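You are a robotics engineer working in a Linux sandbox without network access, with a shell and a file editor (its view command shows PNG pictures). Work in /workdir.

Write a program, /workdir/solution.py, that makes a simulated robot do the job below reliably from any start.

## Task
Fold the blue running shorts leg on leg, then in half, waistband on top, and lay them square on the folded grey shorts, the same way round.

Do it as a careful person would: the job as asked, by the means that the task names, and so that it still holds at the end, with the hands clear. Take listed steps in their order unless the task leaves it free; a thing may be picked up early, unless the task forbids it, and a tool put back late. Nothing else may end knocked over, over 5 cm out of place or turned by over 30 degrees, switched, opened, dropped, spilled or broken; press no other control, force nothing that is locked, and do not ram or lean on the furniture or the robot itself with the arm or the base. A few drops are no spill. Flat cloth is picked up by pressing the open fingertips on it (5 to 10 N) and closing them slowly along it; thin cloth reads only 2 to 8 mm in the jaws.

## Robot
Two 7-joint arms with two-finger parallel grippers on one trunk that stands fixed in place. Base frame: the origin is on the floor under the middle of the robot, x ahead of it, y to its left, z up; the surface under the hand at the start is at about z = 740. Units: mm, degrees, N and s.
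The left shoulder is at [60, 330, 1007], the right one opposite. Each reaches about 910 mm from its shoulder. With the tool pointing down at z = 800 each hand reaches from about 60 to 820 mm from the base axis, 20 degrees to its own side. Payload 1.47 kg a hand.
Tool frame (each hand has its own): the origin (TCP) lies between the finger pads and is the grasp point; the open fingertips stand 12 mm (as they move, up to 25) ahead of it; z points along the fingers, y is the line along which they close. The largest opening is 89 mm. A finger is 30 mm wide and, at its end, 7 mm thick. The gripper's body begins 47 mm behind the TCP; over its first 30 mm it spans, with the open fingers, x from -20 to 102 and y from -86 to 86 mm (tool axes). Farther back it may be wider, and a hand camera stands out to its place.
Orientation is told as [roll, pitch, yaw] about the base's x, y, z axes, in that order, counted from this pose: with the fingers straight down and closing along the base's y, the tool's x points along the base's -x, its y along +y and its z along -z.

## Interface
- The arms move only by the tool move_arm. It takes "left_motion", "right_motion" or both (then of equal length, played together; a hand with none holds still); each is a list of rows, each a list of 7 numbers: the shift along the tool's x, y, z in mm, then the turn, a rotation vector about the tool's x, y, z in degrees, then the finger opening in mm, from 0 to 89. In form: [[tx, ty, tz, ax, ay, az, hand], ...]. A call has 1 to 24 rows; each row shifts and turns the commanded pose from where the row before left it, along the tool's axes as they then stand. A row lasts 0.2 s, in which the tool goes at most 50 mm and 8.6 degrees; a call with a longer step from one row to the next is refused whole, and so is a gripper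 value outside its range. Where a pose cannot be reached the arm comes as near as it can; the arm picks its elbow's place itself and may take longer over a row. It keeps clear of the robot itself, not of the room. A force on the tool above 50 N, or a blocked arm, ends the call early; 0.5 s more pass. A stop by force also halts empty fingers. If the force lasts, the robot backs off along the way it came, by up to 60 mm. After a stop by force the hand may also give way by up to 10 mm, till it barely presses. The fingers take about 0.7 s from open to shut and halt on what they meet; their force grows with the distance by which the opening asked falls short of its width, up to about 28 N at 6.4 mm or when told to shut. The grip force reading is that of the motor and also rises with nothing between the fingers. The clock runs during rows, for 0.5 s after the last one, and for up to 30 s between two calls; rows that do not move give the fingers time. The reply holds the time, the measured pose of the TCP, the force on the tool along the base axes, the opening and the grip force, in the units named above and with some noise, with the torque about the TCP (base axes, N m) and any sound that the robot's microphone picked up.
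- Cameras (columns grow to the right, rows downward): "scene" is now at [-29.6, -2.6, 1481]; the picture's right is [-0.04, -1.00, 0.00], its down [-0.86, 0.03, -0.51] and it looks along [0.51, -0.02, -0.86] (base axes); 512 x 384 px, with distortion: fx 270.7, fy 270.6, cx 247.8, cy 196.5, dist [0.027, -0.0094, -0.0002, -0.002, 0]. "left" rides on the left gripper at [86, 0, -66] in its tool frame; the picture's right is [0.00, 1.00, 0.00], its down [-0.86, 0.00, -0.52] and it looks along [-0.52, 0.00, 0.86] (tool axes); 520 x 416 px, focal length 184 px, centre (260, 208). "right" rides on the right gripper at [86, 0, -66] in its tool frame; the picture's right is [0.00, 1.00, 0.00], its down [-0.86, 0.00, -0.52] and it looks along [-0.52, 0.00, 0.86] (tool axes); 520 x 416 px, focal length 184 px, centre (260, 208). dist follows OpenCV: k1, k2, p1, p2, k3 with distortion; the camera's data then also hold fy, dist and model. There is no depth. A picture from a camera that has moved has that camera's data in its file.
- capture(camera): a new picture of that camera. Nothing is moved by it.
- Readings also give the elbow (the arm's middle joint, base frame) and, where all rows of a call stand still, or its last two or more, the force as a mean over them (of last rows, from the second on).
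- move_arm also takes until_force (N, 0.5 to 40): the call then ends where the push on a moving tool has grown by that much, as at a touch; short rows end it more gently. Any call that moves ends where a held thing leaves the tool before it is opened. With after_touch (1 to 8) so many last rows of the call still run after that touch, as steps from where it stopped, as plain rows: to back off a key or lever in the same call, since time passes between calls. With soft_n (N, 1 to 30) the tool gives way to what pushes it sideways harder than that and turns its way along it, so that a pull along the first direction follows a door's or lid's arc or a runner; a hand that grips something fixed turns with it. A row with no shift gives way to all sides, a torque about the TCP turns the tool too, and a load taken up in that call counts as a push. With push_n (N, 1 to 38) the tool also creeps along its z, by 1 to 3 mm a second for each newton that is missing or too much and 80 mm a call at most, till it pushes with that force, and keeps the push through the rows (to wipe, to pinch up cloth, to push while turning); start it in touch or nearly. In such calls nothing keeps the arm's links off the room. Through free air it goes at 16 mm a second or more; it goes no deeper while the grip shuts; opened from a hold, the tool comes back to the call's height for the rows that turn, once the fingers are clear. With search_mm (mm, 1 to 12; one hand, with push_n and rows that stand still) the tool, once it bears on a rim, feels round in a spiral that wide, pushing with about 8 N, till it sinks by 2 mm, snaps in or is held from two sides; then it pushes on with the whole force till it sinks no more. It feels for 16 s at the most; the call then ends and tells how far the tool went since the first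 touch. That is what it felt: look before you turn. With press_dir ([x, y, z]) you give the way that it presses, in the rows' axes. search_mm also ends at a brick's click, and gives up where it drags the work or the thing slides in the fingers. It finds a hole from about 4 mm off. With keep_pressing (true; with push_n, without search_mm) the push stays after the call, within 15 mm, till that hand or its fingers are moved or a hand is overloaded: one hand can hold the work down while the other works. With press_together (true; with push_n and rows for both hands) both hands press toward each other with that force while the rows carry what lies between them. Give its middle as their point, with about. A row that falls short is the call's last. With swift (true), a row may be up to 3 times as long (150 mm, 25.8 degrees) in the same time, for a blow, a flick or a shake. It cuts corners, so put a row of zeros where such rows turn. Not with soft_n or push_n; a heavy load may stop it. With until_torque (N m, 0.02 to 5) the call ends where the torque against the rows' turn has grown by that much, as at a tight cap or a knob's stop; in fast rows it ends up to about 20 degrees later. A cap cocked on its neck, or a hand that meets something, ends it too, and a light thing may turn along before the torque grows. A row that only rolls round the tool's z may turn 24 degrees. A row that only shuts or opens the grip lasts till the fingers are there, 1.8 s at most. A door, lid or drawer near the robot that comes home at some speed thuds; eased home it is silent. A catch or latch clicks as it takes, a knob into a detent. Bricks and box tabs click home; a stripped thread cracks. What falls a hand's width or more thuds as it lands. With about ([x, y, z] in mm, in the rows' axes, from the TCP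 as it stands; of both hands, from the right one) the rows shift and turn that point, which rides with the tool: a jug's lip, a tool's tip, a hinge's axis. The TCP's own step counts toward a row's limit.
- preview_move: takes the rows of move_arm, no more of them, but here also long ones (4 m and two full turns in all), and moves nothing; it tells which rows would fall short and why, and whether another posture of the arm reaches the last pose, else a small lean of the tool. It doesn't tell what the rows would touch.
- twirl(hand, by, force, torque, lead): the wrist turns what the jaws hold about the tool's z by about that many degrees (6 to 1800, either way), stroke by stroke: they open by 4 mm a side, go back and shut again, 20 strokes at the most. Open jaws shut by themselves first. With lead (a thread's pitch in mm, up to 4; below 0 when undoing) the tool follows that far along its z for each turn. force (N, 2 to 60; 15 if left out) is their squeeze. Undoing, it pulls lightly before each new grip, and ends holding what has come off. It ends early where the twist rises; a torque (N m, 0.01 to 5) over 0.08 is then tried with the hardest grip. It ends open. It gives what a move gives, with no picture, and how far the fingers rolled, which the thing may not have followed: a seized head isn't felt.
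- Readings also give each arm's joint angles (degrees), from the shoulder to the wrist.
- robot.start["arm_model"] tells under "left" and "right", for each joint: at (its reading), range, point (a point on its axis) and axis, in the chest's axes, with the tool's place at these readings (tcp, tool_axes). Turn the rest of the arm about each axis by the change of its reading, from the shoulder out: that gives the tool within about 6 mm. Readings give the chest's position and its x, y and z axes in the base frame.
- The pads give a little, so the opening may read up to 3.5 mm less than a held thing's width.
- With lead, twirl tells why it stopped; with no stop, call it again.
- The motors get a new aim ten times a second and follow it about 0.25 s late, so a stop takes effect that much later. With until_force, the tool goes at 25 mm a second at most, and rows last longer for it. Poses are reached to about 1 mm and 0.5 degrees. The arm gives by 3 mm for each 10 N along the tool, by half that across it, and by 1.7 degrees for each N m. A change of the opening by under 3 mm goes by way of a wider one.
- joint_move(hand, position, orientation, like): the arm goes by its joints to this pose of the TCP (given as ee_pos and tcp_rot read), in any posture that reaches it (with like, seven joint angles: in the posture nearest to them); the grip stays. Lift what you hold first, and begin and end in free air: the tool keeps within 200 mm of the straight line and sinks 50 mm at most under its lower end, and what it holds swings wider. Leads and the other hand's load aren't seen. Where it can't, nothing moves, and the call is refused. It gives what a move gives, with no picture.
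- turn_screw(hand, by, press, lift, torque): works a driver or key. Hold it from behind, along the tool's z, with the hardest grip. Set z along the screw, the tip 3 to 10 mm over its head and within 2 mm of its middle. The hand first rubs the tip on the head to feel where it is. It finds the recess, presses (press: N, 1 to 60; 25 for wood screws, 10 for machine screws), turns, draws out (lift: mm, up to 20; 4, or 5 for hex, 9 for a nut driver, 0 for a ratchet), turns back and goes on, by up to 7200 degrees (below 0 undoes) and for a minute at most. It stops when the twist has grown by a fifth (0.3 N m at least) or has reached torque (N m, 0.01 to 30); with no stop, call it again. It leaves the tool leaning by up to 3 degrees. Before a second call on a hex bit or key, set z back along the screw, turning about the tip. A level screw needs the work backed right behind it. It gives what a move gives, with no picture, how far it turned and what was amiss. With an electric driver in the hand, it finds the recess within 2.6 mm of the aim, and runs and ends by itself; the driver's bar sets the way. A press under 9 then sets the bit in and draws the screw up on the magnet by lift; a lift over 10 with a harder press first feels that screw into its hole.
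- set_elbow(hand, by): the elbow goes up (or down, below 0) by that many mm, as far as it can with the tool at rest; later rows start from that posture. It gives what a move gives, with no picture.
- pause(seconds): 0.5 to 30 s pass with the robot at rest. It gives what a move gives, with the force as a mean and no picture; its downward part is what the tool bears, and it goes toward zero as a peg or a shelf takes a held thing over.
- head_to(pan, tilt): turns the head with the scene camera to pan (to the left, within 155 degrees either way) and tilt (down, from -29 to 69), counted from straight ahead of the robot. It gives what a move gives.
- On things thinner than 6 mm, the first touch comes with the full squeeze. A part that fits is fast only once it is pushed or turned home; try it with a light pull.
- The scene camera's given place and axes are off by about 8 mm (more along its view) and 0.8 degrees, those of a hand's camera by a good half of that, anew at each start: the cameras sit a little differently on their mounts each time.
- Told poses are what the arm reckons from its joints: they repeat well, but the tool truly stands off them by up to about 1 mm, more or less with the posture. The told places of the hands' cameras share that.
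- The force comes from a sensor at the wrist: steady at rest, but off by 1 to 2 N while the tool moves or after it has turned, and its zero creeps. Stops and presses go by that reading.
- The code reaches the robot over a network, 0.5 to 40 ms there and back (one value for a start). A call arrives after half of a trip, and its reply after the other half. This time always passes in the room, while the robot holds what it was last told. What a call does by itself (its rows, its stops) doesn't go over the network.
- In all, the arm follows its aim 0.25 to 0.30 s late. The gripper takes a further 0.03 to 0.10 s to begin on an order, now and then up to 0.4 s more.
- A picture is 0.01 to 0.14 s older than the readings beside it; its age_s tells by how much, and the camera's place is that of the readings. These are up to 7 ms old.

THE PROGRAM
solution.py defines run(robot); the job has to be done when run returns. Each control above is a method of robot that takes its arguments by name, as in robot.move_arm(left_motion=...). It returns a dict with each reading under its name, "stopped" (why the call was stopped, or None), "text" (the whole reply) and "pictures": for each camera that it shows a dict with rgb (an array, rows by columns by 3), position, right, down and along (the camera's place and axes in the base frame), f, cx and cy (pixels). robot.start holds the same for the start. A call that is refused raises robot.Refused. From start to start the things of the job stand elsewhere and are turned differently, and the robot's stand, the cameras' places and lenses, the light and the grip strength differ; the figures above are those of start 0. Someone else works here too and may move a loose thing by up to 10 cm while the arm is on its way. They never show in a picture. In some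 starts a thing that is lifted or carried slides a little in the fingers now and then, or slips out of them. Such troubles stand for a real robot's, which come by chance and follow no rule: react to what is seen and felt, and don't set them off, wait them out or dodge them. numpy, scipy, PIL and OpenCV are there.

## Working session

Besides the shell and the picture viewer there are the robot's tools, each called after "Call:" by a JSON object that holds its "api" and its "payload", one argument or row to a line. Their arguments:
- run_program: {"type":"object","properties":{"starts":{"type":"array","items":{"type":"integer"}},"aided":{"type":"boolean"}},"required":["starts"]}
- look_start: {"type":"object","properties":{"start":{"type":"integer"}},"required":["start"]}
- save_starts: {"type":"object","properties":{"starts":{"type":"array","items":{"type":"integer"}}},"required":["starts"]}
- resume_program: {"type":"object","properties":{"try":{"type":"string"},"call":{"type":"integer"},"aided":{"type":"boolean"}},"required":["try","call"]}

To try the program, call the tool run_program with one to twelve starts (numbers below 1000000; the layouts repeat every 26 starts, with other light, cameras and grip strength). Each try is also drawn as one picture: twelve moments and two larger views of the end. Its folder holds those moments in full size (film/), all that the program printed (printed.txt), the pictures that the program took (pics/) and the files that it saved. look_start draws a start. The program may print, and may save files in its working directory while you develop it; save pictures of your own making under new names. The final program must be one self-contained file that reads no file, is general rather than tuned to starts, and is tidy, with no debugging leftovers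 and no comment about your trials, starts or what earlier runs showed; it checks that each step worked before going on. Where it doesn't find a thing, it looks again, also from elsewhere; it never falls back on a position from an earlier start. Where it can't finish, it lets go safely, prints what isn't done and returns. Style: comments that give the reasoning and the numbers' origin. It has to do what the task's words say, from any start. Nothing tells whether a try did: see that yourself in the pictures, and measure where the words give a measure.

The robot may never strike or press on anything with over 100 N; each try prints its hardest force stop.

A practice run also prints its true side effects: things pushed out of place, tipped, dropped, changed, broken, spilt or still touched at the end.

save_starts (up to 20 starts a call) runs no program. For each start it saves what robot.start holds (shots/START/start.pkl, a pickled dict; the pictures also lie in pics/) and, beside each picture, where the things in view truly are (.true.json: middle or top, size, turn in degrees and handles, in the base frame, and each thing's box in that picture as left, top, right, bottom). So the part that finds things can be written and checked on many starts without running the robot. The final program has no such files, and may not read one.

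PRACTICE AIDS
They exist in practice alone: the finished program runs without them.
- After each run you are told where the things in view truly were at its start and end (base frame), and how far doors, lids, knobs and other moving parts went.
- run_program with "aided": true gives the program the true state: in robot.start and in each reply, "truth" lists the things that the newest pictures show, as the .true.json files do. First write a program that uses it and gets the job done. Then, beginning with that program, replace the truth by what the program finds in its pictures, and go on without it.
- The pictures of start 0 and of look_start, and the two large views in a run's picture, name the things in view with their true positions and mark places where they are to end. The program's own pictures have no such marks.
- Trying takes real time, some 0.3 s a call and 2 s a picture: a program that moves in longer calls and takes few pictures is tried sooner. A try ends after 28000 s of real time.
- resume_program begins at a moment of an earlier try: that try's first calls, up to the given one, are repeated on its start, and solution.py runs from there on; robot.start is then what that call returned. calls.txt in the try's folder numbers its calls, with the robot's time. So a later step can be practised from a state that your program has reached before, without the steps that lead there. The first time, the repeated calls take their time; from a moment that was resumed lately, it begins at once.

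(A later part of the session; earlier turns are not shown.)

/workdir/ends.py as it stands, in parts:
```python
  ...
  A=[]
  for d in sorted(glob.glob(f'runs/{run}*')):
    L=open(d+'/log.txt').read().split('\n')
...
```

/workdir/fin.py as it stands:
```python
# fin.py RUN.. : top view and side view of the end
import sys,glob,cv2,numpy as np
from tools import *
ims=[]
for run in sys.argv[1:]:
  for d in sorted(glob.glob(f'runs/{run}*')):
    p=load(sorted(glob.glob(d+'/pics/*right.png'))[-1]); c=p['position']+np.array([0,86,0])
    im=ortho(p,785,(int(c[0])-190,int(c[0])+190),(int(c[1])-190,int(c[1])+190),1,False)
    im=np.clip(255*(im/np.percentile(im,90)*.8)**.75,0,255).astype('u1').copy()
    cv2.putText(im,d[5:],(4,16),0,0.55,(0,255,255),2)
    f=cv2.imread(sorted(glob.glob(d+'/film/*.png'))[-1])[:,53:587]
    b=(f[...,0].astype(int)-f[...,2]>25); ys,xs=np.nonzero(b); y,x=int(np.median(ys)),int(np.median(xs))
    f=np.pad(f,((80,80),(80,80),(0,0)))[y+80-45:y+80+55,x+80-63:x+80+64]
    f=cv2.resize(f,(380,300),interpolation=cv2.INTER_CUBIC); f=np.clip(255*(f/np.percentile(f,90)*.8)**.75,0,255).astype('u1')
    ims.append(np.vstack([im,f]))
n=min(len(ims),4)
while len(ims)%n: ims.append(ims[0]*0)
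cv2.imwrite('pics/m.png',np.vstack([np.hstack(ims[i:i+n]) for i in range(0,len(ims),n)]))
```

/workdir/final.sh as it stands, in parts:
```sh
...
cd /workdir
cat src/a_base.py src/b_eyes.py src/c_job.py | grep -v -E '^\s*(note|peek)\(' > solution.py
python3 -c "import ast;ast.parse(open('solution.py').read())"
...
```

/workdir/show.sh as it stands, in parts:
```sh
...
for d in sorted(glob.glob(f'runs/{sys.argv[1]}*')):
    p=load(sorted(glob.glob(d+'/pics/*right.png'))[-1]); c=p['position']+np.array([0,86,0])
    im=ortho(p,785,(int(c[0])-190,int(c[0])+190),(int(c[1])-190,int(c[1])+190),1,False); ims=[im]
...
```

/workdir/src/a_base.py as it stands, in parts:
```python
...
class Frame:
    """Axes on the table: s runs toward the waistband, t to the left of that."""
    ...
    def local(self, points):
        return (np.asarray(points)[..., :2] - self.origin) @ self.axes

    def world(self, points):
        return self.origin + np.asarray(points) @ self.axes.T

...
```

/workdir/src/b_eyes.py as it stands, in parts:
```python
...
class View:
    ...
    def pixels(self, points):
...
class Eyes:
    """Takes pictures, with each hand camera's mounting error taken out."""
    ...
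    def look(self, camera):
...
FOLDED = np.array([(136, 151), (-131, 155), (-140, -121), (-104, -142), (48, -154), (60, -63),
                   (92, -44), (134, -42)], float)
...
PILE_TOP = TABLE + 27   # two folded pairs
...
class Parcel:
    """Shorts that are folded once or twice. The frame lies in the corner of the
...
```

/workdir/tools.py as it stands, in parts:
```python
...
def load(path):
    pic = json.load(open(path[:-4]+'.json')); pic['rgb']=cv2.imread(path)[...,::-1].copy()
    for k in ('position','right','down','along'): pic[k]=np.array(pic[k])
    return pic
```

Call:
{"api": "run_program", "payload": {
  "starts": [390,391,392,393,394,395,396,397,398,399,400,401],
  "aided": false
}}

```text
start 390: the program ran to its end; ended at 140 s after 70 calls; force stops 0; side effects: none; picture: runs/031_start390/film.png
truly, at the start (base frame, mm): blue running shorts middle [503.0, 10.0, 743.0], its own corners (two of the hem, then the upper outer ends) [[254.0, 319.0, 746.0], [276.0, -315.0, 746.0], [751.0, -180.0, 747.0], [737.0, 212.0, 751.0]], the middle of its top edge [745.0, 18.0, 742.0], 100% lying open
truly, at the end (base frame, mm): blue running shorts middle [431.0, -509.0, 781.0], its own corners (two of the hem, then the upper outer ends) [[470.0, -694.0, 770.0], [498.0, -674.0, 771.0], [546.0, -607.0, 774.0], [542.0, -611.0, 786.0]], the middle of its top edge [602.0, -434.0, 792.0], 31% lying open; folded grey shorts middle [441.0, -531.0, 764.0], turned -106.0 degrees; folded black shorts middle [437.0, -524.0, 748.0], turned -108.0 degrees

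start 391: the program ran to its end; ended at 148 s after 70 calls; force stops 0; side effects: none; picture: runs/031_start391/film.png
truly, at the start (base frame, mm): blue running shorts middle [503.0, 10.0, 743.0], its own corners (two of the hem, then the upper outer ends) [[254.0, 319.0, 746.0], [276.0, -315.0, 746.0], [751.0, -180.0, 747.0], [737.0, 212.0, 751.0]], the middle of its top edge [745.0, 18.0, 742.0], 100% lying open
truly, at the end (base frame, mm): blue running shorts middle [480.0, -503.0, 781.0], its own corners (two of the hem, then the upper outer ends) [[571.0, -659.0, 777.0], [591.0, -639.0, 781.0], [629.0, -547.0, 774.0], [623.0, -559.0, 788.0]], the middle of its top edge [614.0, -372.0, 797.0], 31% lying open; folded grey shorts middle [497.0, -518.0, 764.0], turned -86.0 degrees; folded black shorts middle [491.0, -513.0, 748.0], turned -88.0 degrees

start 392: the program ran to its end; ended at 124 s after 70 calls; force stops 0; side effects: none; picture: runs/031_start392/film.png
truly, at the start (base frame, mm): blue running shorts middle [503.0, 10.0, 743.0], its own corners (two of the hem, then the upper outer ends) [[254.0, 319.0, 746.0], [276.0, -315.0, 746.0], [751.0, -180.0, 747.0], [737.0, 212.0, 751.0]], the middle of its top edge [745.0, 18.0, 742.0], 100% lying open; folded grey shorts middle [557.0, -519.0, 764.0], turned -102.0 degrees; folded black shorts middle [553.0, -512.0, 748.0], turned -105.0 degrees
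truly, at the end (base frame, mm): blue running shorts middle [543.0, -502.0, 783.0], its own corners (two of the hem, then the upper outer ends) [[577.0, -670.0, 773.0], [604.0, -678.0, 770.0], [681.0, -584.0, 777.0], [671.0, -584.0, 792.0]], the middle of its top edge [714.0, -403.0, 787.0], 31% lying open; folded grey shorts middle [557.0, -519.0, 764.0], turned -102.0 degrees; folded black shorts middle [553.0, -512.0, 748.0], turned -105.0 degrees

start 393: the program ran to its end; ended at 139 s after 70 calls; force stops 0; side effects: none; picture: runs/031_start393/film.png
truly, at the start (base frame, mm): blue running shorts middle [503.0, 10.0, 743.0], its own corners (two of the hem, then the upper outer ends) [[254.0, 319.0, 746.0], [276.0, -315.0, 746.0], [751.0, -180.0, 747.0], [737.0, 212.0, 751.0]], the middle of its top edge [745.0, 18.0, 742.0], 100% lying open; folded grey shorts middle [484.0, -513.0, 764.0], turned -77.0 degrees
truly, at the end (base frame, mm): blue running shorts middle [466.0, -497.0, 781.0], its own corners (two of the hem, then the upper outer ends) [[579.0, -646.0, 774.0], [599.0, -618.0, 772.0], [620.0, -508.0, 774.0], [618.0, -519.0, 786.0]], the middle of its top edge [569.0, -337.0, 795.0], 31% lying open; folded grey shorts middle [484.0, -513.0, 764.0], turned -77.0 degrees; folded black shorts middle [477.0, -509.0, 748.0], turned -80.0 degrees

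start 394: the program ran to its end; ended at 137 s after 70 calls; force stops 0; side effects: none; picture: runs/031_start394/film.png
truly, at the start (base frame, mm): blue running shorts middle [503.0, 10.0, 743.0], its own corners (two of the hem, then the upper outer ends) [[254.0, 319.0, 746.0], [276.0, -315.0, 746.0], [751.0, -180.0, 747.0], [737.0, 212.0, 751.0]], the middle of its top edge [745.0, 18.0, 742.0], 100% lying open; folded grey shorts middle [442.0, -521.0, 764.0], turned -75.0 degrees; folded black shorts middle [435.0, -517.0, 748.0], turned -78.0 degrees
truly, at the end (base frame, mm): blue running shorts middle [422.0, -507.0, 781.0], its own corners (two of the hem, then the upper outer ends) [[539.0, -647.0, 764.0], [567.0, -612.0, 769.0], [570.0, -534.0, 774.0], [572.0, -543.0, 785.0]], the middle of its top edge [534.0, -358.0, 791.0], 31% lying open; folded grey shorts middle [442.0, -521.0, 764.0], turned -75.0 degrees; folded black shorts middle [435.0, -517.0, 748.0], turned -78.0 degrees

start 395: the program ran to its end; ended at 140 s after 71 calls; force stops 0; side effects: none; picture: runs/031_start395/film.png
truly, at the start (base frame, mm): blue running shorts middle [503.0, -40.0, 743.0], its own corners (two of the hem, then the upper outer ends) [[254.0, 269.0, 746.0], [276.0, -365.0, 746.0], [751.0, -230.0, 747.0], [737.0, 162.0, 751.0]], the middle of its top edge [745.0, -32.0, 742.0], 100% lying open; folded grey shorts middle [425.0, -569.0, 764.0], turned -75.0 degrees; folded black shorts middle [418.0, -565.0, 748.0], turned -77.0 degrees
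truly, at the end (base frame, mm): blue running shorts middle [412.0, -557.0, 781.0], its own corners (two of the hem, then the upper outer ends) [[526.0, -703.0, 770.0], [544.0, -687.0, 774.0], [569.0, -573.0, 773.0], [565.0, -579.0, 790.0]], the middle of its top edge [521.0, -397.0, 794.0], 31% lying open; folded grey shorts middle [425.0, -569.0, 764.0], turned -75.0 degrees; folded black shorts middle [418.0, -565.0, 748.0], turned -78.0 degrees

start 396: the program ran to its end; ended at 135 s after 70 calls; force stops 0; side effects: none; picture: runs/031_start396/film.png
truly, at the start (base frame, mm): blue running shorts middle [503.0, 10.0, 743.0], its own corners (two of the hem, then the upper outer ends) [[254.0, 319.0, 746.0], [276.0, -315.0, 746.0], [751.0, -180.0, 747.0], [737.0, 212.0, 751.0]], the middle of its top edge [745.0, 18.0, 742.0], 100% lying open; folded grey shorts middle [523.0, -526.0, 764.0], turned -91.0 degrees; folded black shorts middle [517.0, -520.0, 748.0], turned -94.0 degrees
truly, at the end (base frame, mm): blue running shorts middle [511.0, -506.0, 782.0], its own corners (two of the hem, then the upper outer ends) [[571.0, -648.0, 773.0], [612.0, -653.0, 769.0], [648.0, -577.0, 774.0], [643.0, -572.0, 802.0]], the middle of its top edge [656.0, -388.0, 789.0], 30% lying open; folded grey shorts middle [523.0, -526.0, 764.0], turned -91.0 degrees; folded black shorts middle [517.0, -520.0, 748.0], turned -94.0 degrees

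start 397: the program ran to its end; ended at 131 s after 70 calls; force stops 0; side effects: none; picture: runs/031_start397/film.png
truly, at the start (base frame, mm): blue running shorts middle [503.0, 10.0, 743.0], its own corners (two of the hem, then the upper outer ends) [[254.0, 319.0, 746.0], [276.0, -315.0, 746.0], [751.0, -180.0, 747.0], [737.0, 212.0, 751.0]], the middle of its top edge [745.0, 18.0, 742.0], 100% lying open; folded grey shorts middle [459.0, -537.0, 764.0], turned -106.0 degrees; folded black shorts middle [455.0, -530.0, 748.0], turned -109.0 degrees
truly, at the end (base frame, mm): blue running shorts middle [451.0, -521.0, 781.0], its own corners (two of the hem, then the upper outer ends) [[475.0, -705.0, 773.0], [500.0, -697.0, 776.0], [573.0, -617.0, 774.0], [564.0, -621.0, 792.0]], the middle of its top edge [624.0, -443.0, 792.0], 31% lying open; folded grey shorts middle [459.0, -537.0, 764.0], turned -106.0 degrees; folded black shorts middle [455.0, -530.0, 748.0], turned -109.0 degrees

start 398: the program ran to its end; ended at 139 s after 70 calls; force stops 0; side effects: none; picture: runs/031_start398/film.png
truly, at the start (base frame, mm): blue running shorts middle [503.0, 110.0, 743.0], its own corners (two of the hem, then the upper outer ends) [[254.0, 419.0, 746.0], [276.0, -215.0, 746.0], [751.0, -80.0, 747.0], [737.0, 313.0, 751.0]], the middle of its top edge [745.0, 118.0, 742.0], 100% lying open; folded grey shorts middle [409.0, -392.0, 764.0], turned -90.0 degrees; folded black shorts middle [402.0, -387.0, 748.0], turned -93.0 degrees
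truly, at the end (base frame, mm): blue running shorts middle [393.0, -372.0, 781.0], its own corners (two of the hem, then the upper outer ends) [[469.0, -536.0, 772.0], [493.0, -521.0, 779.0], [539.0, -426.0, 775.0], [525.0, -441.0, 788.0]], the middle of its top edge [539.0, -256.0, 796.0], 30% lying open; folded grey shorts middle [408.0, -392.0, 764.0], turned -90.0 degrees; folded black shorts middle [402.0, -387.0, 748.0], turned -93.0 degrees

start 399: the program ran to its end; ended at 138 s after 70 calls; force stops 0; side effects: none; picture: runs/031_start399/film.png
truly, at the start (base frame, mm): blue running shorts middle [503.0, 10.0, 743.0], its own corners (two of the hem, then the upper outer ends) [[254.0, 319.0, 746.0], [276.0, -315.0, 746.0], [751.0, -180.0, 747.0], [737.0, 212.0, 751.0]], the middle of its top edge [745.0, 18.0, 742.0], 100% lying open
truly, at the end (base frame, mm): blue running shorts middle [517.0, -492.0, 781.0], its own corners (two of the hem, then the upper outer ends) [[629.0, -640.0, 767.0], [655.0, -618.0, 768.0], [663.0, -525.0, 774.0], [663.0, -531.0, 788.0]], the middle of its top edge [632.0, -345.0, 792.0], 31% lying open; folded grey shorts middle [533.0, -504.0, 764.0], turned -78.0 degrees; folded black shorts middle [526.0, -500.0, 748.0], turned -81.0 degrees

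start 400: the program ran to its end; ended at 134 s after 70 calls; force stops 0; side effects: none; picture: runs/031_start400/film.png
truly, at the start (base frame, mm): blue running shorts middle [503.0, 10.0, 743.0], its own corners (two of the hem, then the upper outer ends) [[254.0, 319.0, 746.0], [276.0, -315.0, 746.0], [751.0, -180.0, 747.0], [737.0, 212.0, 751.0]], the middle of its top edge [745.0, 18.0, 742.0], 100% lying open; folded grey shorts middle [398.0, -505.0, 764.0], turned -94.0 degrees; folded black shorts middle [393.0, -499.0, 748.0], turned -96.0 degrees
truly, at the end (base frame, mm): blue running shorts middle [386.0, -489.0, 781.0], its own corners (two of the hem, then the upper outer ends) [[452.0, -663.0, 766.0], [487.0, -639.0, 768.0], [518.0, -559.0, 775.0], [516.0, -571.0, 786.0]], the middle of its top edge [540.0, -386.0, 794.0], 31% lying open; folded grey shorts middle [398.0, -505.0, 764.0], turned -94.0 degrees; folded black shorts middle [393.0, -499.0, 748.0], turned -96.0 degrees

start 401: the program ran to its end; ended at 143 s after 84 calls; force stops 0; side effects: none; picture: runs/031_start401/film.png
truly, at the start (base frame, mm): blue running shorts middle [503.0, 110.0, 743.0], its own corners (two of the hem, then the upper outer ends) [[254.0, 419.0, 746.0], [276.0, -215.0, 746.0], [751.0, -80.0, 747.0], [737.0, 313.0, 751.0]], the middle of its top edge [745.0, 118.0, 742.0], 100% lying open; folded grey shorts middle [494.0, -437.0, 764.0], turned -73.0 degrees; folded black shorts middle [487.0, -433.0, 748.0], turned -76.0 degrees
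truly, at the end (base frame, mm): blue running shorts middle [468.0, -427.0, 781.0], its own corners (two of the hem, then the upper outer ends) [[581.0, -541.0, 773.0], [597.0, -534.0, 790.0], [627.0, -444.0, 774.0], [620.0, -462.0, 795.0]], the middle of its top edge [581.0, -273.0, 795.0], 30% lying open; folded grey shorts middle [494.0, -437.0, 764.0], turned -73.0 degrees; folded black shorts middle [487.0, -433.0, 748.0], turned -76.0 degrees
```

```bash
cd /workdir; cp solution.py dev/final_031.py; python3 fin.py 031; cat runs/031*/printed.txt
```

```text
(no output)
```

View /workdir/pics/m.png

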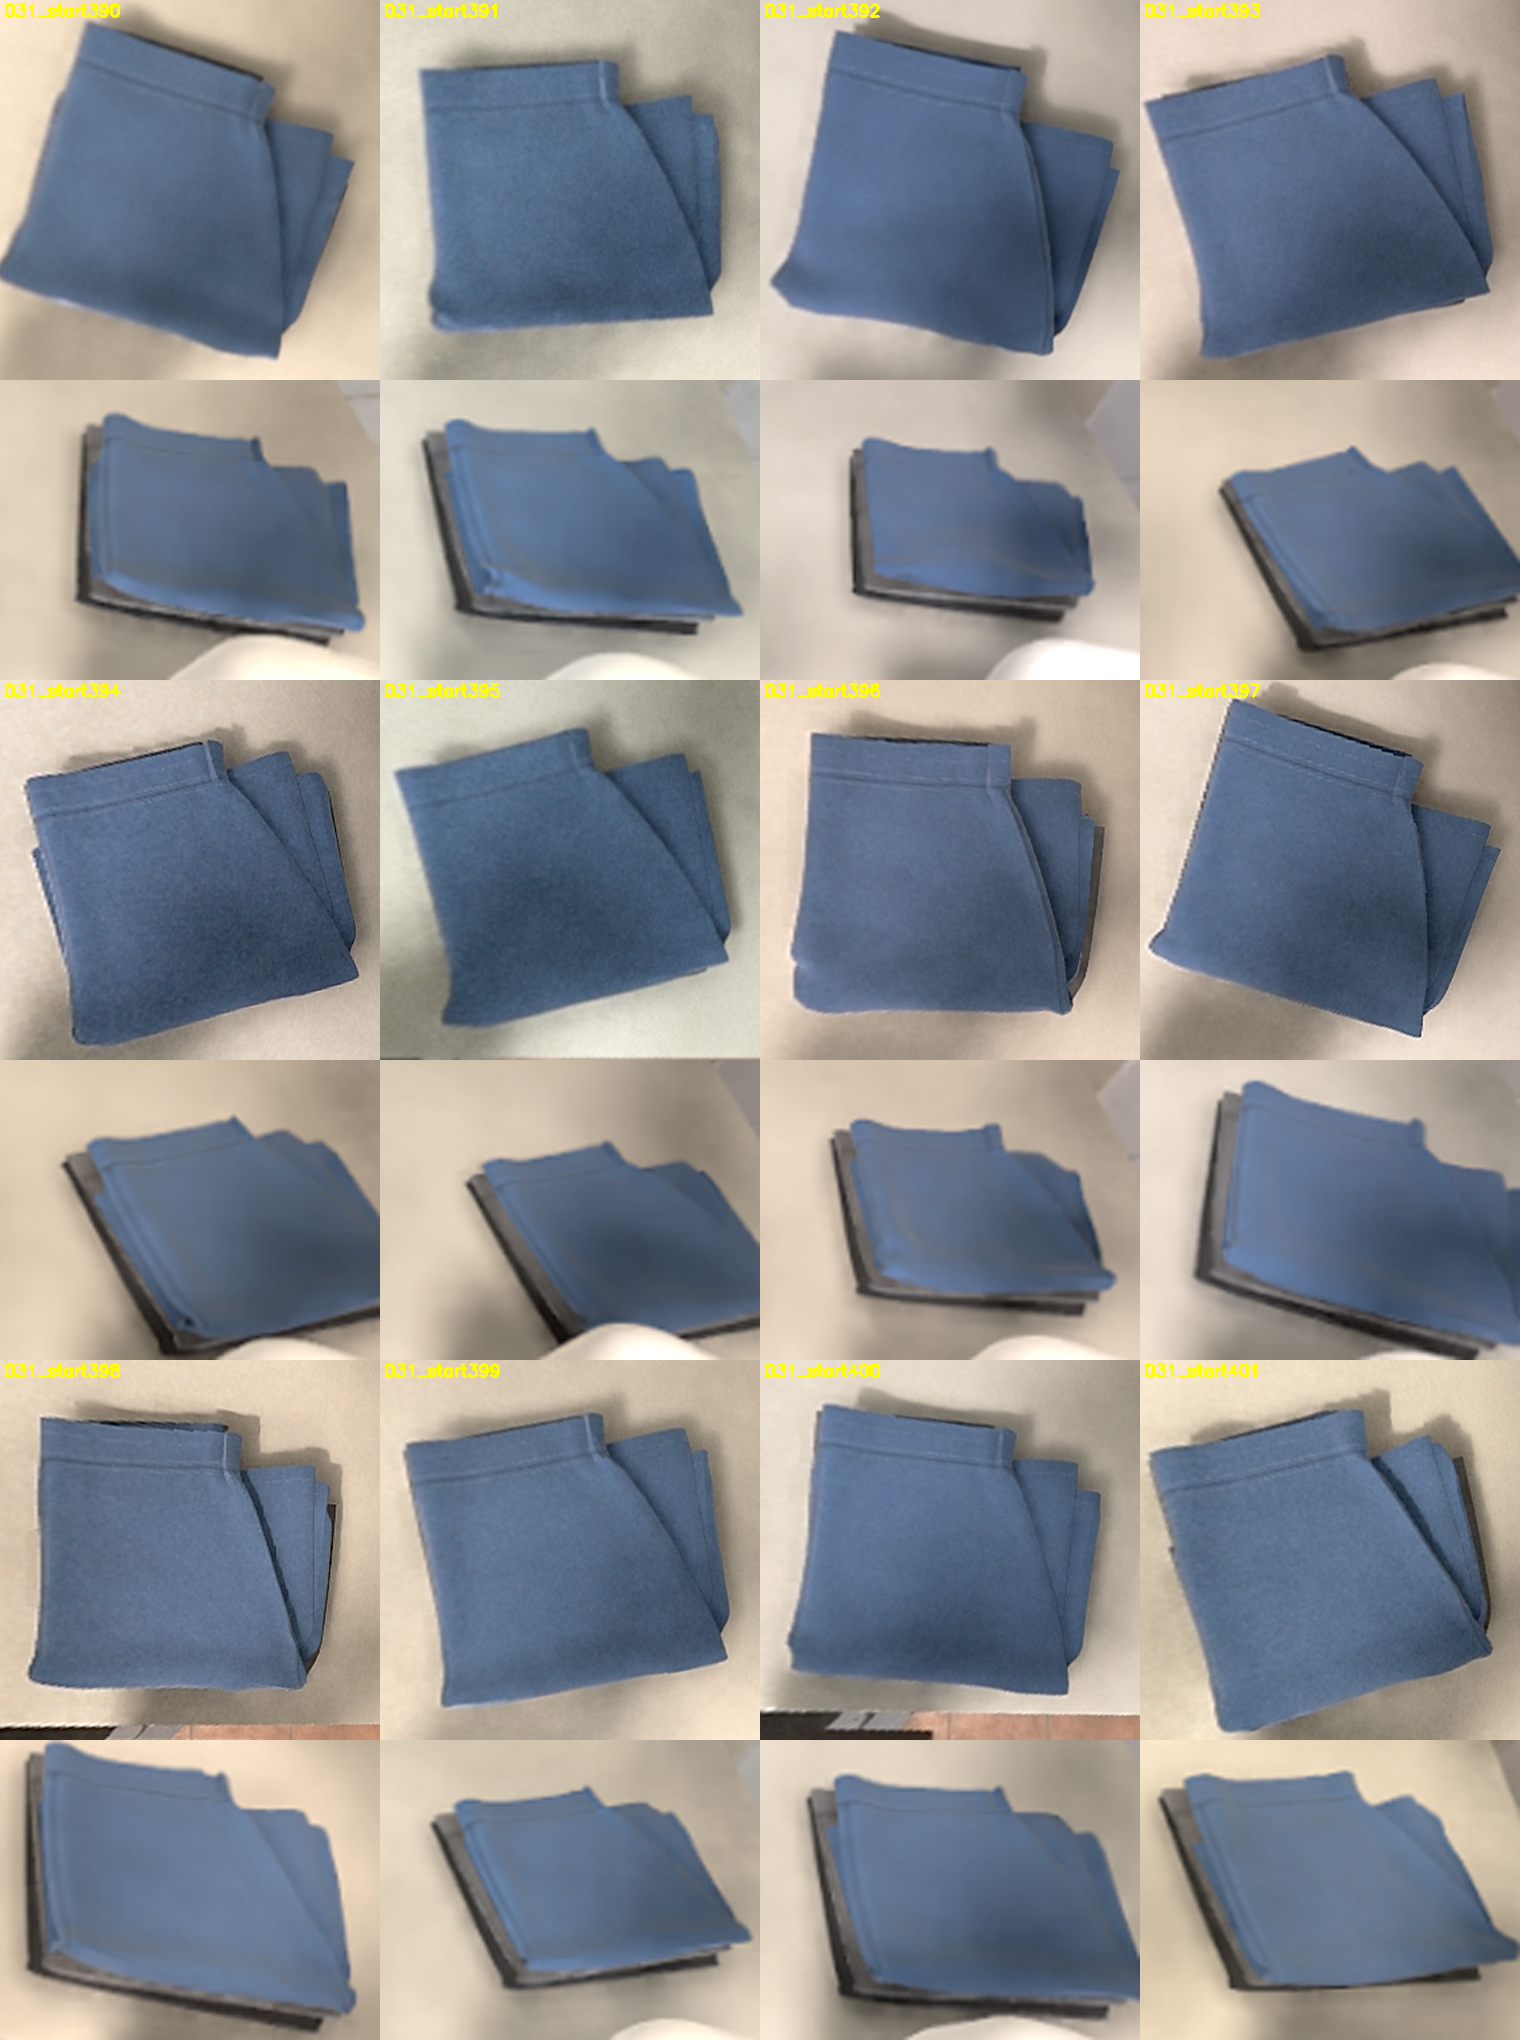

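```bash
cd /workdir; ls runs/031_start401 runs/031_start401/pics; cat runs/031_start401/calls.txt | tail -22 | cut -c1-200; cat tools.py | head -40; cat dev/inject.py
```

```text
runs/031_start401:
calls.txt
film
film.png
pics
printed.txt
solution.py

runs/031_start401/pics:
000_left.json
000_left.png
000_right.json
000_right.png
000_scene.json
000_scene.png
005_left.json
005_left.png
006_right.json
006_right.png
007_scene.json
007_scene.png
012_right.json
012_right.png
028_right.json
028_right.png
038_left.json
038_left.png
046_right.json
046_right.png
047_left.json
047_left.png
060_right.json
060_right.png
065_scene.json
065_scene.png
067_right.json
067_right.png
070_right.json
070_right.png
090_scene.json
090_scene.png
103_right.json
103_right.png
59 98.8 s move_arm
60 101.5 s move_arm
61 102.7 s move_arm
62 103.6 s move_arm
63 106.3 s move_arm
64 110.7 s move_arm
65 115.1 s move_arm
66 116.4 s move_arm
67 118.7 s move_arm
68 121.9 s move_arm
69 121.9 s capture
70 125.2 s move_arm
71 127.2 s move_arm
72 128.9 s move_arm
73 131.0 s move_arm
74 134.1 s move_arm
75 137.0 s joint_move
76 137.7 s move_arm
77 139.7 s joint_move
78 141.4 s move_arm
79 143.2 s joint_move
80 143.2 s capture
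import cv2, numpy as np, json, pickle
def project(pic, P):
    d = np.asarray(P, float) - np.asarray(pic['position'])
    z = d @ np.asarray(pic['along']); 
    zz = np.maximum(z,1e-3)
    x = d @ np.asarray(pic['right']) / zz; y = d @ np.asarray(pic['down']) / zz
    if pic.get('dist') is not None:
        k1,k2,p1,p2,k3 = pic['dist']; r2 = x*x+y*y
        g = 1+k1*r2+k2*r2*r2+k3*r2**3
        x, y = x*g+2*p1*x*y+p2*(r2+2*x*x), y*g+p1*(r2+2*y*y)+2*p2*x*y
        z = np.where(r2>3,-1,z)
    u = pic['cx']+pic['f']*x; v = pic['cy']+pic.get('fy',pic['f'])*y
    return np.where(z>1,u,-1e4), np.where(z>1,v,-1e4)
def ortho(pic, z=742, xr=(150,900), yr=(-850,500), s=1.0, grid=True):
    xs = np.arange(xr[1], xr[0], -s); ys = np.arange(yr[1], yr[0], -s)
    X,Y = np.meshgrid(xs,ys,indexing='ij')
    u,v = project(pic, np.stack([X,Y,np.full_like(X,z)],-1))
    im = cv2.remap(pic['rgb'], u.astype('f4'), v.astype('f4'), cv2.INTER_CUBIC)
    im = im[...,::-1].copy()
    if grid:
        for x in range(int(np.ceil(xr[0]/100)*100), int(xr[1]), 100):
            r=int((xr[1]-x)/s); cv2.putText(im,str(x),(2,r),0,0.4,(0,255,255),1)
            for y in range(int(np.ceil(yr[0]/100)*100), int(yr[1]), 100):
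                c=int((yr[1]-y)/s); cv2.drawMarker(im,(c,r),(0,255,255),0,7,1)
        for y in range(int(np.ceil(yr[0]/100)*100), int(yr[1]), 100):
            c=int((yr[1]-y)/s); cv2.putText(im,str(y),(c-10,12),0,0.4,(0,255,255),1)
    return im
def load(path):
    pic = json.load(open(path[:-4]+'.json')); pic['rgb']=cv2.imread(path)[...,::-1].copy()
    for k in ('position','right','down','along'): pic[k]=np.array(pic[k])
    return pic
CASES={351:('legs','right',1),347:('legs','right',4),340:('legs','left',1),358:('legs','left',4),326:('late','right',2),412:('lift','right',1),321:('lift','left',1),356:('look',),386:('hang','right',1),300:('none',)}
_carry=Job.carry; _open=find_open; _pile=find_pile
def _run2(robot):
    x=robot.start['pictures']['left']['position'][0]; case=CASES[min(CASES,key=lambda k:abs(k-x))]; print('case',case)
    done=[]
    def carry(self,step,**paths):
        n=len(paths.get('left',[])); z=paths['left'][-1][0][2] if n else 0; lean=abs(self.hands.reading['left_tcp_rot'][1])>45
        hit={'legs':n==4 and step==30,'late':n==4 and step==25 and not lean,'lift':lean and step==20 and n==1,'hang':lean and step==30 and n==1}.get(case[0])
        if hit and not done:
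            done.append(1); _carry(self,step,**{h:p[:case[2]] for h,p in paths.items()})
            self.hands.fingers(45,[case[1]],2); self.robot.pause(seconds=1); self.hands.play({case[1]:[[0,0,-20,0,0,0,45.]]}); self.hands.fingers(0,[case[1]],3)
            note('slipped',self.hands.opening(case[1])); return False
        return _carry(self,step,**paths)
    Job.carry=carry
    if case[0]=='look':
        c=[0,0]
        def fo(v): c[0]+=1; return _open(v) if c[0]>2 else None
        def fp(v,near=None): c[1]+=1; return _pile(v,near) if c[1]>2 else None
        globals().update(find_open=fo,find_pile=fp)
    _run1(robot)
_run1=_run; _run=_run2
```

```bash
cd /workdir; cat > meas.py <<'EOF'
# meas.py RUN.. : the last top view's outline against the grey pair's true pose (per layout)
import sys,glob,json,re,ast,numpy as np
from tools import load
note=lambda *a:None
exec(open('src/a_base.py').read()); exec(open('src/b_eyes.py').read())
np.set_printoptions(precision=0,suppress=True,linewidth=200)
G={}
for f in sorted(glob.glob('shots/*/pics/*.true.json')):
    n=int(f.split('/')[1].replace('start',''))%26
    T=json.load(open(f)); T=T if isinstance(T,list) else T.get('things',T)
    for t in T:
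        if 'grey' in t['name']: G[n]=(t['centre'],t['yaw']+90)
for f in sorted(glob.glob('runs/*/log.txt')):
    n=int(f.split('start')[1].split('/')[0])%26
    g=[l.strip() for l in open(f) if l.strip().startswith('G ')]
    if g and n not in G: G[n]=(ast.literal_eval(g[0][2:g[0].index(']')+1]),float(g[0].split()[-1]))
class R:
    def capture(s,camera): return {'pictures':{camera:s.p}}
class H:
    def opening(s,h): return 89
    def pose(s,h):
        p=s.p; cam=np.array([p['right'],p['down'],p['along']])
        loc=np.array([[0,1,0],[-0.857,0,-0.515],[-0.515,0,0.857]])
        ax=cam.T@loc
        return p['position']-ax@[86,0,-66],ax
if __name__=='__main__':
  for run in sys.argv[1:]:
    A=[]
    for d in sorted(glob.glob(f'runs/{run}*')):
        n=int(d.split('start')[1]); pile=Frame(*G[n%26])
        r,h=R(),H(); e=Eyes(r,h); r.p=h.p=load(sorted(glob.glob(d+'/pics/*right.png'))[-1])
        P=Parcel(e.look('right'),pile,PILE_TOP+15)
        if not P.found: print(d,'not found'); continue
        rim=pile.local(P.frame.world(P.rim))
        off=np.r_[rim.min(0)-FOLDED.min(0),rim.max(0)-FOLDED.max(0)]
        out=max(-cv2.pointPolygonTest(np.float32(FOLDED),tuple(map(float,p)),True) for p in rim)
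        A.append(np.r_[off,off[2:]-off[:2],P.frame.angle-pile.angle,P.skew,out,P.area/1000])
        print(d[5:],n%26,'edges near,right,far,left',off,'size',A[-1][4:6],'angle,skew,out,area',A[-1][6:])
    print('mean',np.mean(A,0),'sd',np.std(A,0))
EOF
python3 meas.py 031
```

```text
031_start390 0 edges near,right,far,left [-10.   4. -10.   3.] size [ 0. -1.] angle,skew,out,area [-3.  0. 31. 73.]
031_start391 1 edges near,right,far,left [ 6.  4. -8. -7.] size [-14. -11.] angle,skew,out,area [ 0.  1. 33. 71.]
031_start392 2 edges near,right,far,left [-4.  2. -6. -1.] size [-2. -3.] angle,skew,out,area [ 1.  1. 29. 73.]
031_start393 3 edges near,right,far,left [ 4.  6. -6.  3.] size [-10.  -3.] angle,skew,out,area [ 4.  4. 33. 72.]
031_start394 4 edges near,right,far,left [-2.  8. -6.  1.] size [-4. -7.] angle,skew,out,area [-3. -0. 39. 73.]
031_start395 5 edges near,right,far,left [8. 4. 2. 3.] size [-6. -1.] angle,skew,out,area [ 0.  2. 33. 71.]
031_start396 6 edges near,right,far,left [ 2. 20. -4.  5.] size [ -6. -15.] angle,skew,out,area [-4. -2. 38. 70.]
031_start397 7 edges near,right,far,left [ 4.  2. -2. -3.] size [-6. -5.] angle,skew,out,area [ 0.  1. 35. 72.]
031_start398 8 edges near,right,far,left [-0. 14. -4.  7.] size [-4. -7.] angle,skew,out,area [-0.  1. 31. 72.]
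031_start399 9 edges near,right,far,left [-0.  2. -4. -5.] size [-4. -7.] angle,skew,out,area [-2. -0. 42. 71.]
031_start400 10 edges near,right,far,left [ 4. -0. -2. -9.] size [-6. -9.] angle,skew,out,area [-1.  2. 44. 72.]
031_start401 11 edges near,right,far,left [-18.  14.  -8.  -3.] size [ 10. -17.] angle,skew,out,area [-3.  1. 27. 72.]
mean [-1.  7. -5. -0. -4. -7. -1.  1. 34. 72.] sd [7. 6. 3. 5. 6. 5. 2. 1. 5. 1.]
```

```bash
cd /workdir; cat > cmp.py <<'EOF'
# cmp.py DIR.. : grey pair and blue parcel from above, in the grey pair's true frame
import sys,glob,cv2
from meas import *
rows=[]
for d in sys.argv[1:]:
    n=int(d.split('start')[1]); pile=Frame(*G[n%26]); ims=[]
    fs=sorted(glob.glob(d+'/pics/*right.png'))
    sc=sorted(glob.glob(d+'/pics/*scene.png'))
    k=[f for f in fs if f.split('/')[-1]>sc[2].split('/')[-1]][0]
    for f,z in ((k,PILE_TOP-2),(fs[-1],PILE_TOP+15)):
        r,h=R(),H(); e=Eyes(r,h); r.p=h.p=load(f); v=e.look('right')
        t=np.arange(200,-200,-1.); g=np.stack(np.meshgrid(t,t,indexing='ij'),-1)
        u,w=v.pixels(np.dstack([pile.world(g),np.full(g.shape[:2],z)]))
        im=cv2.remap(r.p['rgb'],u,w,cv2.INTER_CUBIC)[...,::-1]
        im=np.clip(255*(im/np.percentile(im,90)*.8)**.6,0,255).astype('u1').copy()
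        for p in FOLDED: cv2.circle(im,(int(200-p[1]),int(200-p[0])),2,(0,255,255),-1)
        ims.append(im)
    rows.append(np.vstack(ims))
cv2.imwrite('pics/m.png',np.hstack(rows))
EOF
python3 cmp.py runs/031_start39{4,6,7,9}
```

```text
(no output)
```

View /workdir/pics/m.png

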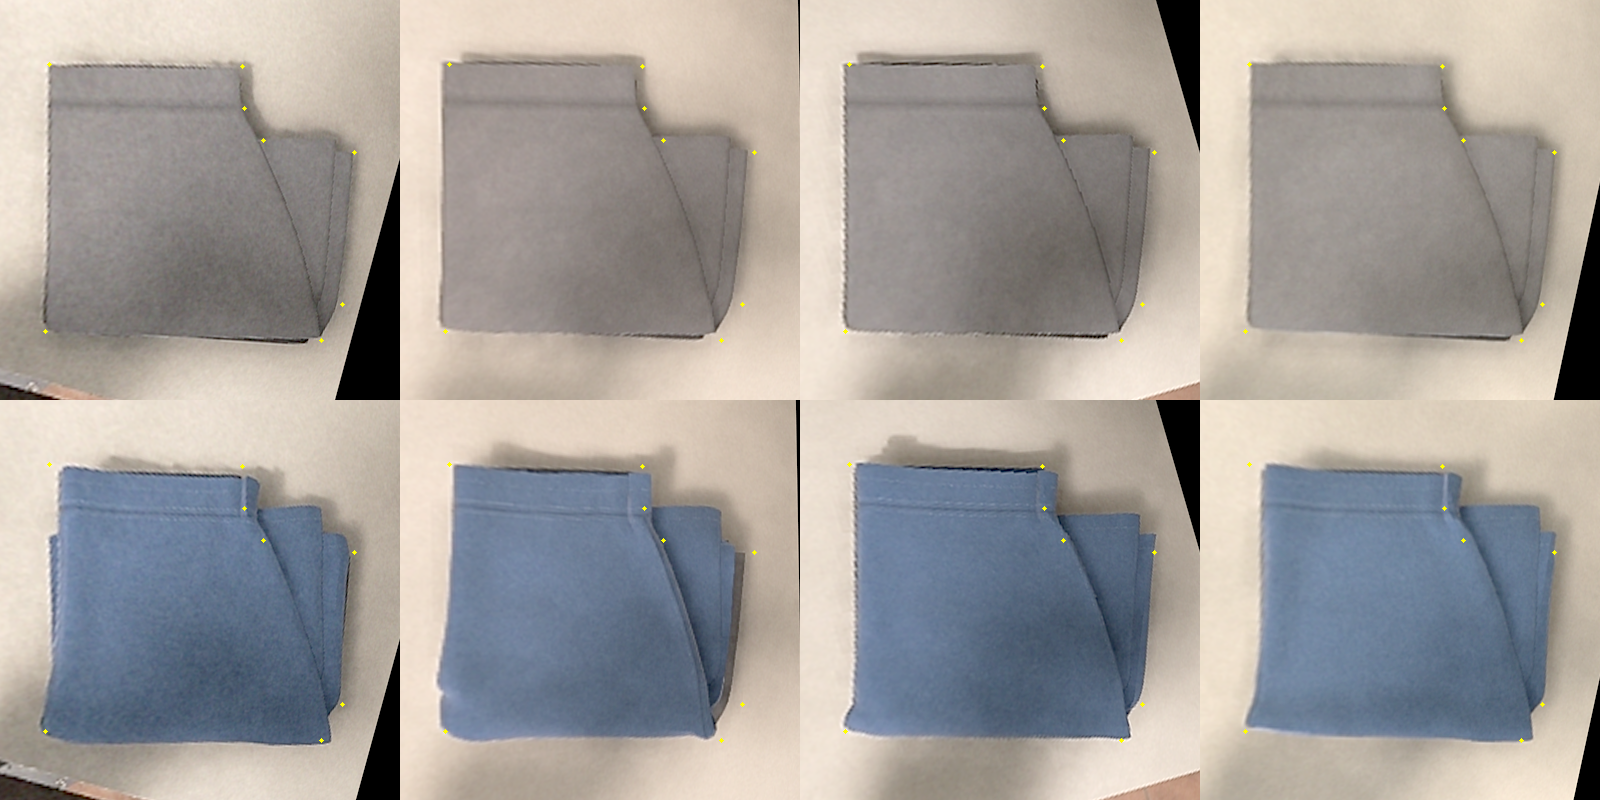

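```bash
cd /workdir; cat > meas.py <<'EOF'
# meas.py RUN.. : the last top view's outline against the grey pair's true pose (per layout)
import sys,glob,json,re,ast,numpy as np
from tools import load
note=lambda *a:None
exec(open('src/a_base.py').read()); exec(open('src/b_eyes.py').read())
np.set_printoptions(precision=0,suppress=True,linewidth=200)
G={}
for f in sorted(glob.glob('shots/*/pics/*.true.json')):
    n=int(f.split('/')[1].replace('start',''))%26
    T=json.load(open(f)); T=T if isinstance(T,list) else T.get('things',T)
    for t in T:
        if 'grey' in t['name']: G[n]=(t['centre'],t['yaw']+90)
for f in sorted(glob.glob('runs/*/log.txt')):
    n=int(f.split('start')[1].split('/')[0])%26
    g=[l.strip() for l in open(f) if l.strip().startswith('G ')]
    if g and n not in G: G[n]=(ast.literal_eval(g[0][2:g[0].index(']')+1]),float(g[0].split()[-1]))
class R:
    def capture(s,camera): return {'pictures':{camera:s.p}}
class H:
    def opening(s,h): return 89
    def pose(s,h):
        p=s.p; cam=np.array([p['right'],p['down'],p['along']])
        loc=np.array([[0,1,0],[-0.857,0,-0.515],[-0.515,0,0.857]])
        ax=cam.T@loc
        return p['position']-ax@[86,0,-66],ax
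GREY=np.float32([(136,151),(-131,155),(-140,-121),(-104,-142),(48,-154),(66,-135),(68,-60),(92,-44),(134,-42)])
def view(f):
    r,h=R(),H(); e=Eyes(r,h); r.p=h.p=load(f); return e.look('right')
if __name__=='__main__':
  for run in sys.argv[1:]:
    A=[]
    print(run,'          near right far left|dL  dW |wbL wbR hem|nearL nearR|leftF leftN hip|poly hull area')
    for d in sorted(glob.glob(f'runs/{run}*')):
        n=int(d.split('start')[1]); pile=Frame(*G[n%26]); v=view(sorted(glob.glob(d+'/pics/*right.png'))[-1])
        P=Parcel(v,pile,PILE_TOP+15)
        if not P.found: print(d,'not found'); continue
        rim=pile.local(P.frame.world(P.rim)); s,t=rim.T
        off=np.r_[rim.min(0)-FOLDED.min(0),rim.max(0)-FOLDED.max(0)]
        low=Parcel(v,pile,PILE_TOP+6); lo=pile.local(low.frame.world(low.rim))
        dist=lambda poly:max(-cv2.pointPolygonTest(poly,tuple(map(float,p)),True) for p in np.r_[rim[t>-75],lo[lo[:,1]<=-75]])
        mx=lambda a:a.max() if len(a) else np.nan
        A.append(np.r_[off,off[2:]-off[:2], mx(s[t>110])-136,mx(s[(t>-35)&(t<0)])-134,mx(lo[lo[:,1]<-90,0])-66,
            -mx(-s[t>100])+131,-mx(-s[t<-80])+140, mx(t[s>100])-151,mx(t[s<-80])-155,-mx(-t[s>105])+42,dist(GREY),dist(cv2.convexHull(GREY)),P.area/1000])
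        if len(sys.argv)<=3: print('%-7s %2d '%(d[-6:],n%26),' '.join('%4.0f'%x for x in A[-1]))
    print('mean       ',' '.join('%4.0f'%x for x in np.nanmean(A,0))); print('sd         ',' '.join('%4.0f'%x for x in np.nanstd(A,0)))
EOF
python3 meas.py 029 031; python3 cmp.py runs/031_start{390,391,393,401}
```

```text
029           near right far left|dL  dW |wbL wbR hem|nearL nearR|leftF leftN hip|poly hull area
art276  16     6   -2   -2   -5   -8   -3   -4    0   22    1    8   -1   -7   -0   22   17   73
art279  19     6    2    0   -1   -6   -3   -6    2   26   -3    8    3   -5    4   26   15   73
art284  24     4   12   -4    1   -8  -11   -8   -2   22   -5    8   -1    1    8   22   12   70
art286   0     2    8    8   -3    6  -11   -2   10   22   -7   10    1   -7    4   22   17   73
art288   2    -2  -16    6   -1    8   15   -2    8   -2   -3   -2    3  -11    2   21   21   75
art291   5    10    0    6    7   -4    7    6    4   12    9   10   -7    7   -4   19   19   70
art293   7    -0   -4    6    1    6    5   -4    8   16   -7    4    5    1    4   16   12   76
art294   8    -2    8   -2    5    0   -3   -2   -8    6   -1   -2   -9    5  -12   11    6   70
art298  12     2   -6    0   -3   -2    3    0    2    4   -5    4   -9   -3   -2   10   10   73
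art305  19     2   -0   -4   -3   -6   -3   -8   -2   20   -7    4   -3   -3    4   20   10   72
art314   2   -10   -6    0    3   10    9    0    2    8  -19   -6    5    3   -4   18   18   78
art340   2    -0    0    2    1    2    1   -2    4    0   -9    2    5   -1    6    8    8   73
mean           1   -0    1    0   -0    1   -3    2   13   -5    4   -1   -2    1   18   14   73
sd             5    7    4    3    6    7    4    5    9    6    5    5    5    5    5    4    2
031           near right far left|dL  dW |wbL wbR hem|nearL nearR|leftF leftN hip|poly hull area
art390   0   -10    4  -10    3    0   -1  -10  -14   20  -13   -8  -13    3  -14   20   15   73
art391   1     6    4   -8   -7  -14  -11   -8   -8   22   -3    6   -9   -7  -10   22   11   71
art392   2    -4    2   -6   -1   -2   -3   -8   -4   16  -13   -2   -5   -1   -2   16   13   73
art393   3     4    6   -6    3  -10   -3  -10   -4   22   -5    8    7    1    6   22   10   72
art394   4    -2    8   -6    1   -4   -7   -6  -10   30   -9   -2  -13    1  -14   29   13   73
art395   5     8    4    2    3   -6   -1    2    0   20    1   10  -11    3   -8   21   17   71
art396   6     2   20   -4    5   -6  -15   -4   -8   28   -7    4   -7    5   -8   27   10   70
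art397   7     4    2   -2   -3   -6   -5   -2   -4   20   -1    4   -9   -3  -12   20   17   72
art398   8    -0   14   -4    7   -4   -7   -4   -8   20   -5   -0   -1    7   -6   20    8   72
art399   9    -0    2   -4   -5   -4   -7   -4   -8   30   -1   -0  -17   -5  -16   30   23   71
art400  10     4   -0   -2   -9   -6   -9   -2   -6   32   -3    4  -17   -9  -20   32   21   72
art401  11   -18   14   -8   -3   10  -17   -8  -18    0  -25  -16  -15   -3  -26   27   23   72
mean          -1    7   -5   -0   -4   -7   -5   -8   22   -7    1   -9   -1  -11   24   15   72
sd             7    6    3    5    6    5    3    5    8    7    7    7    5    8    5    5    1
```

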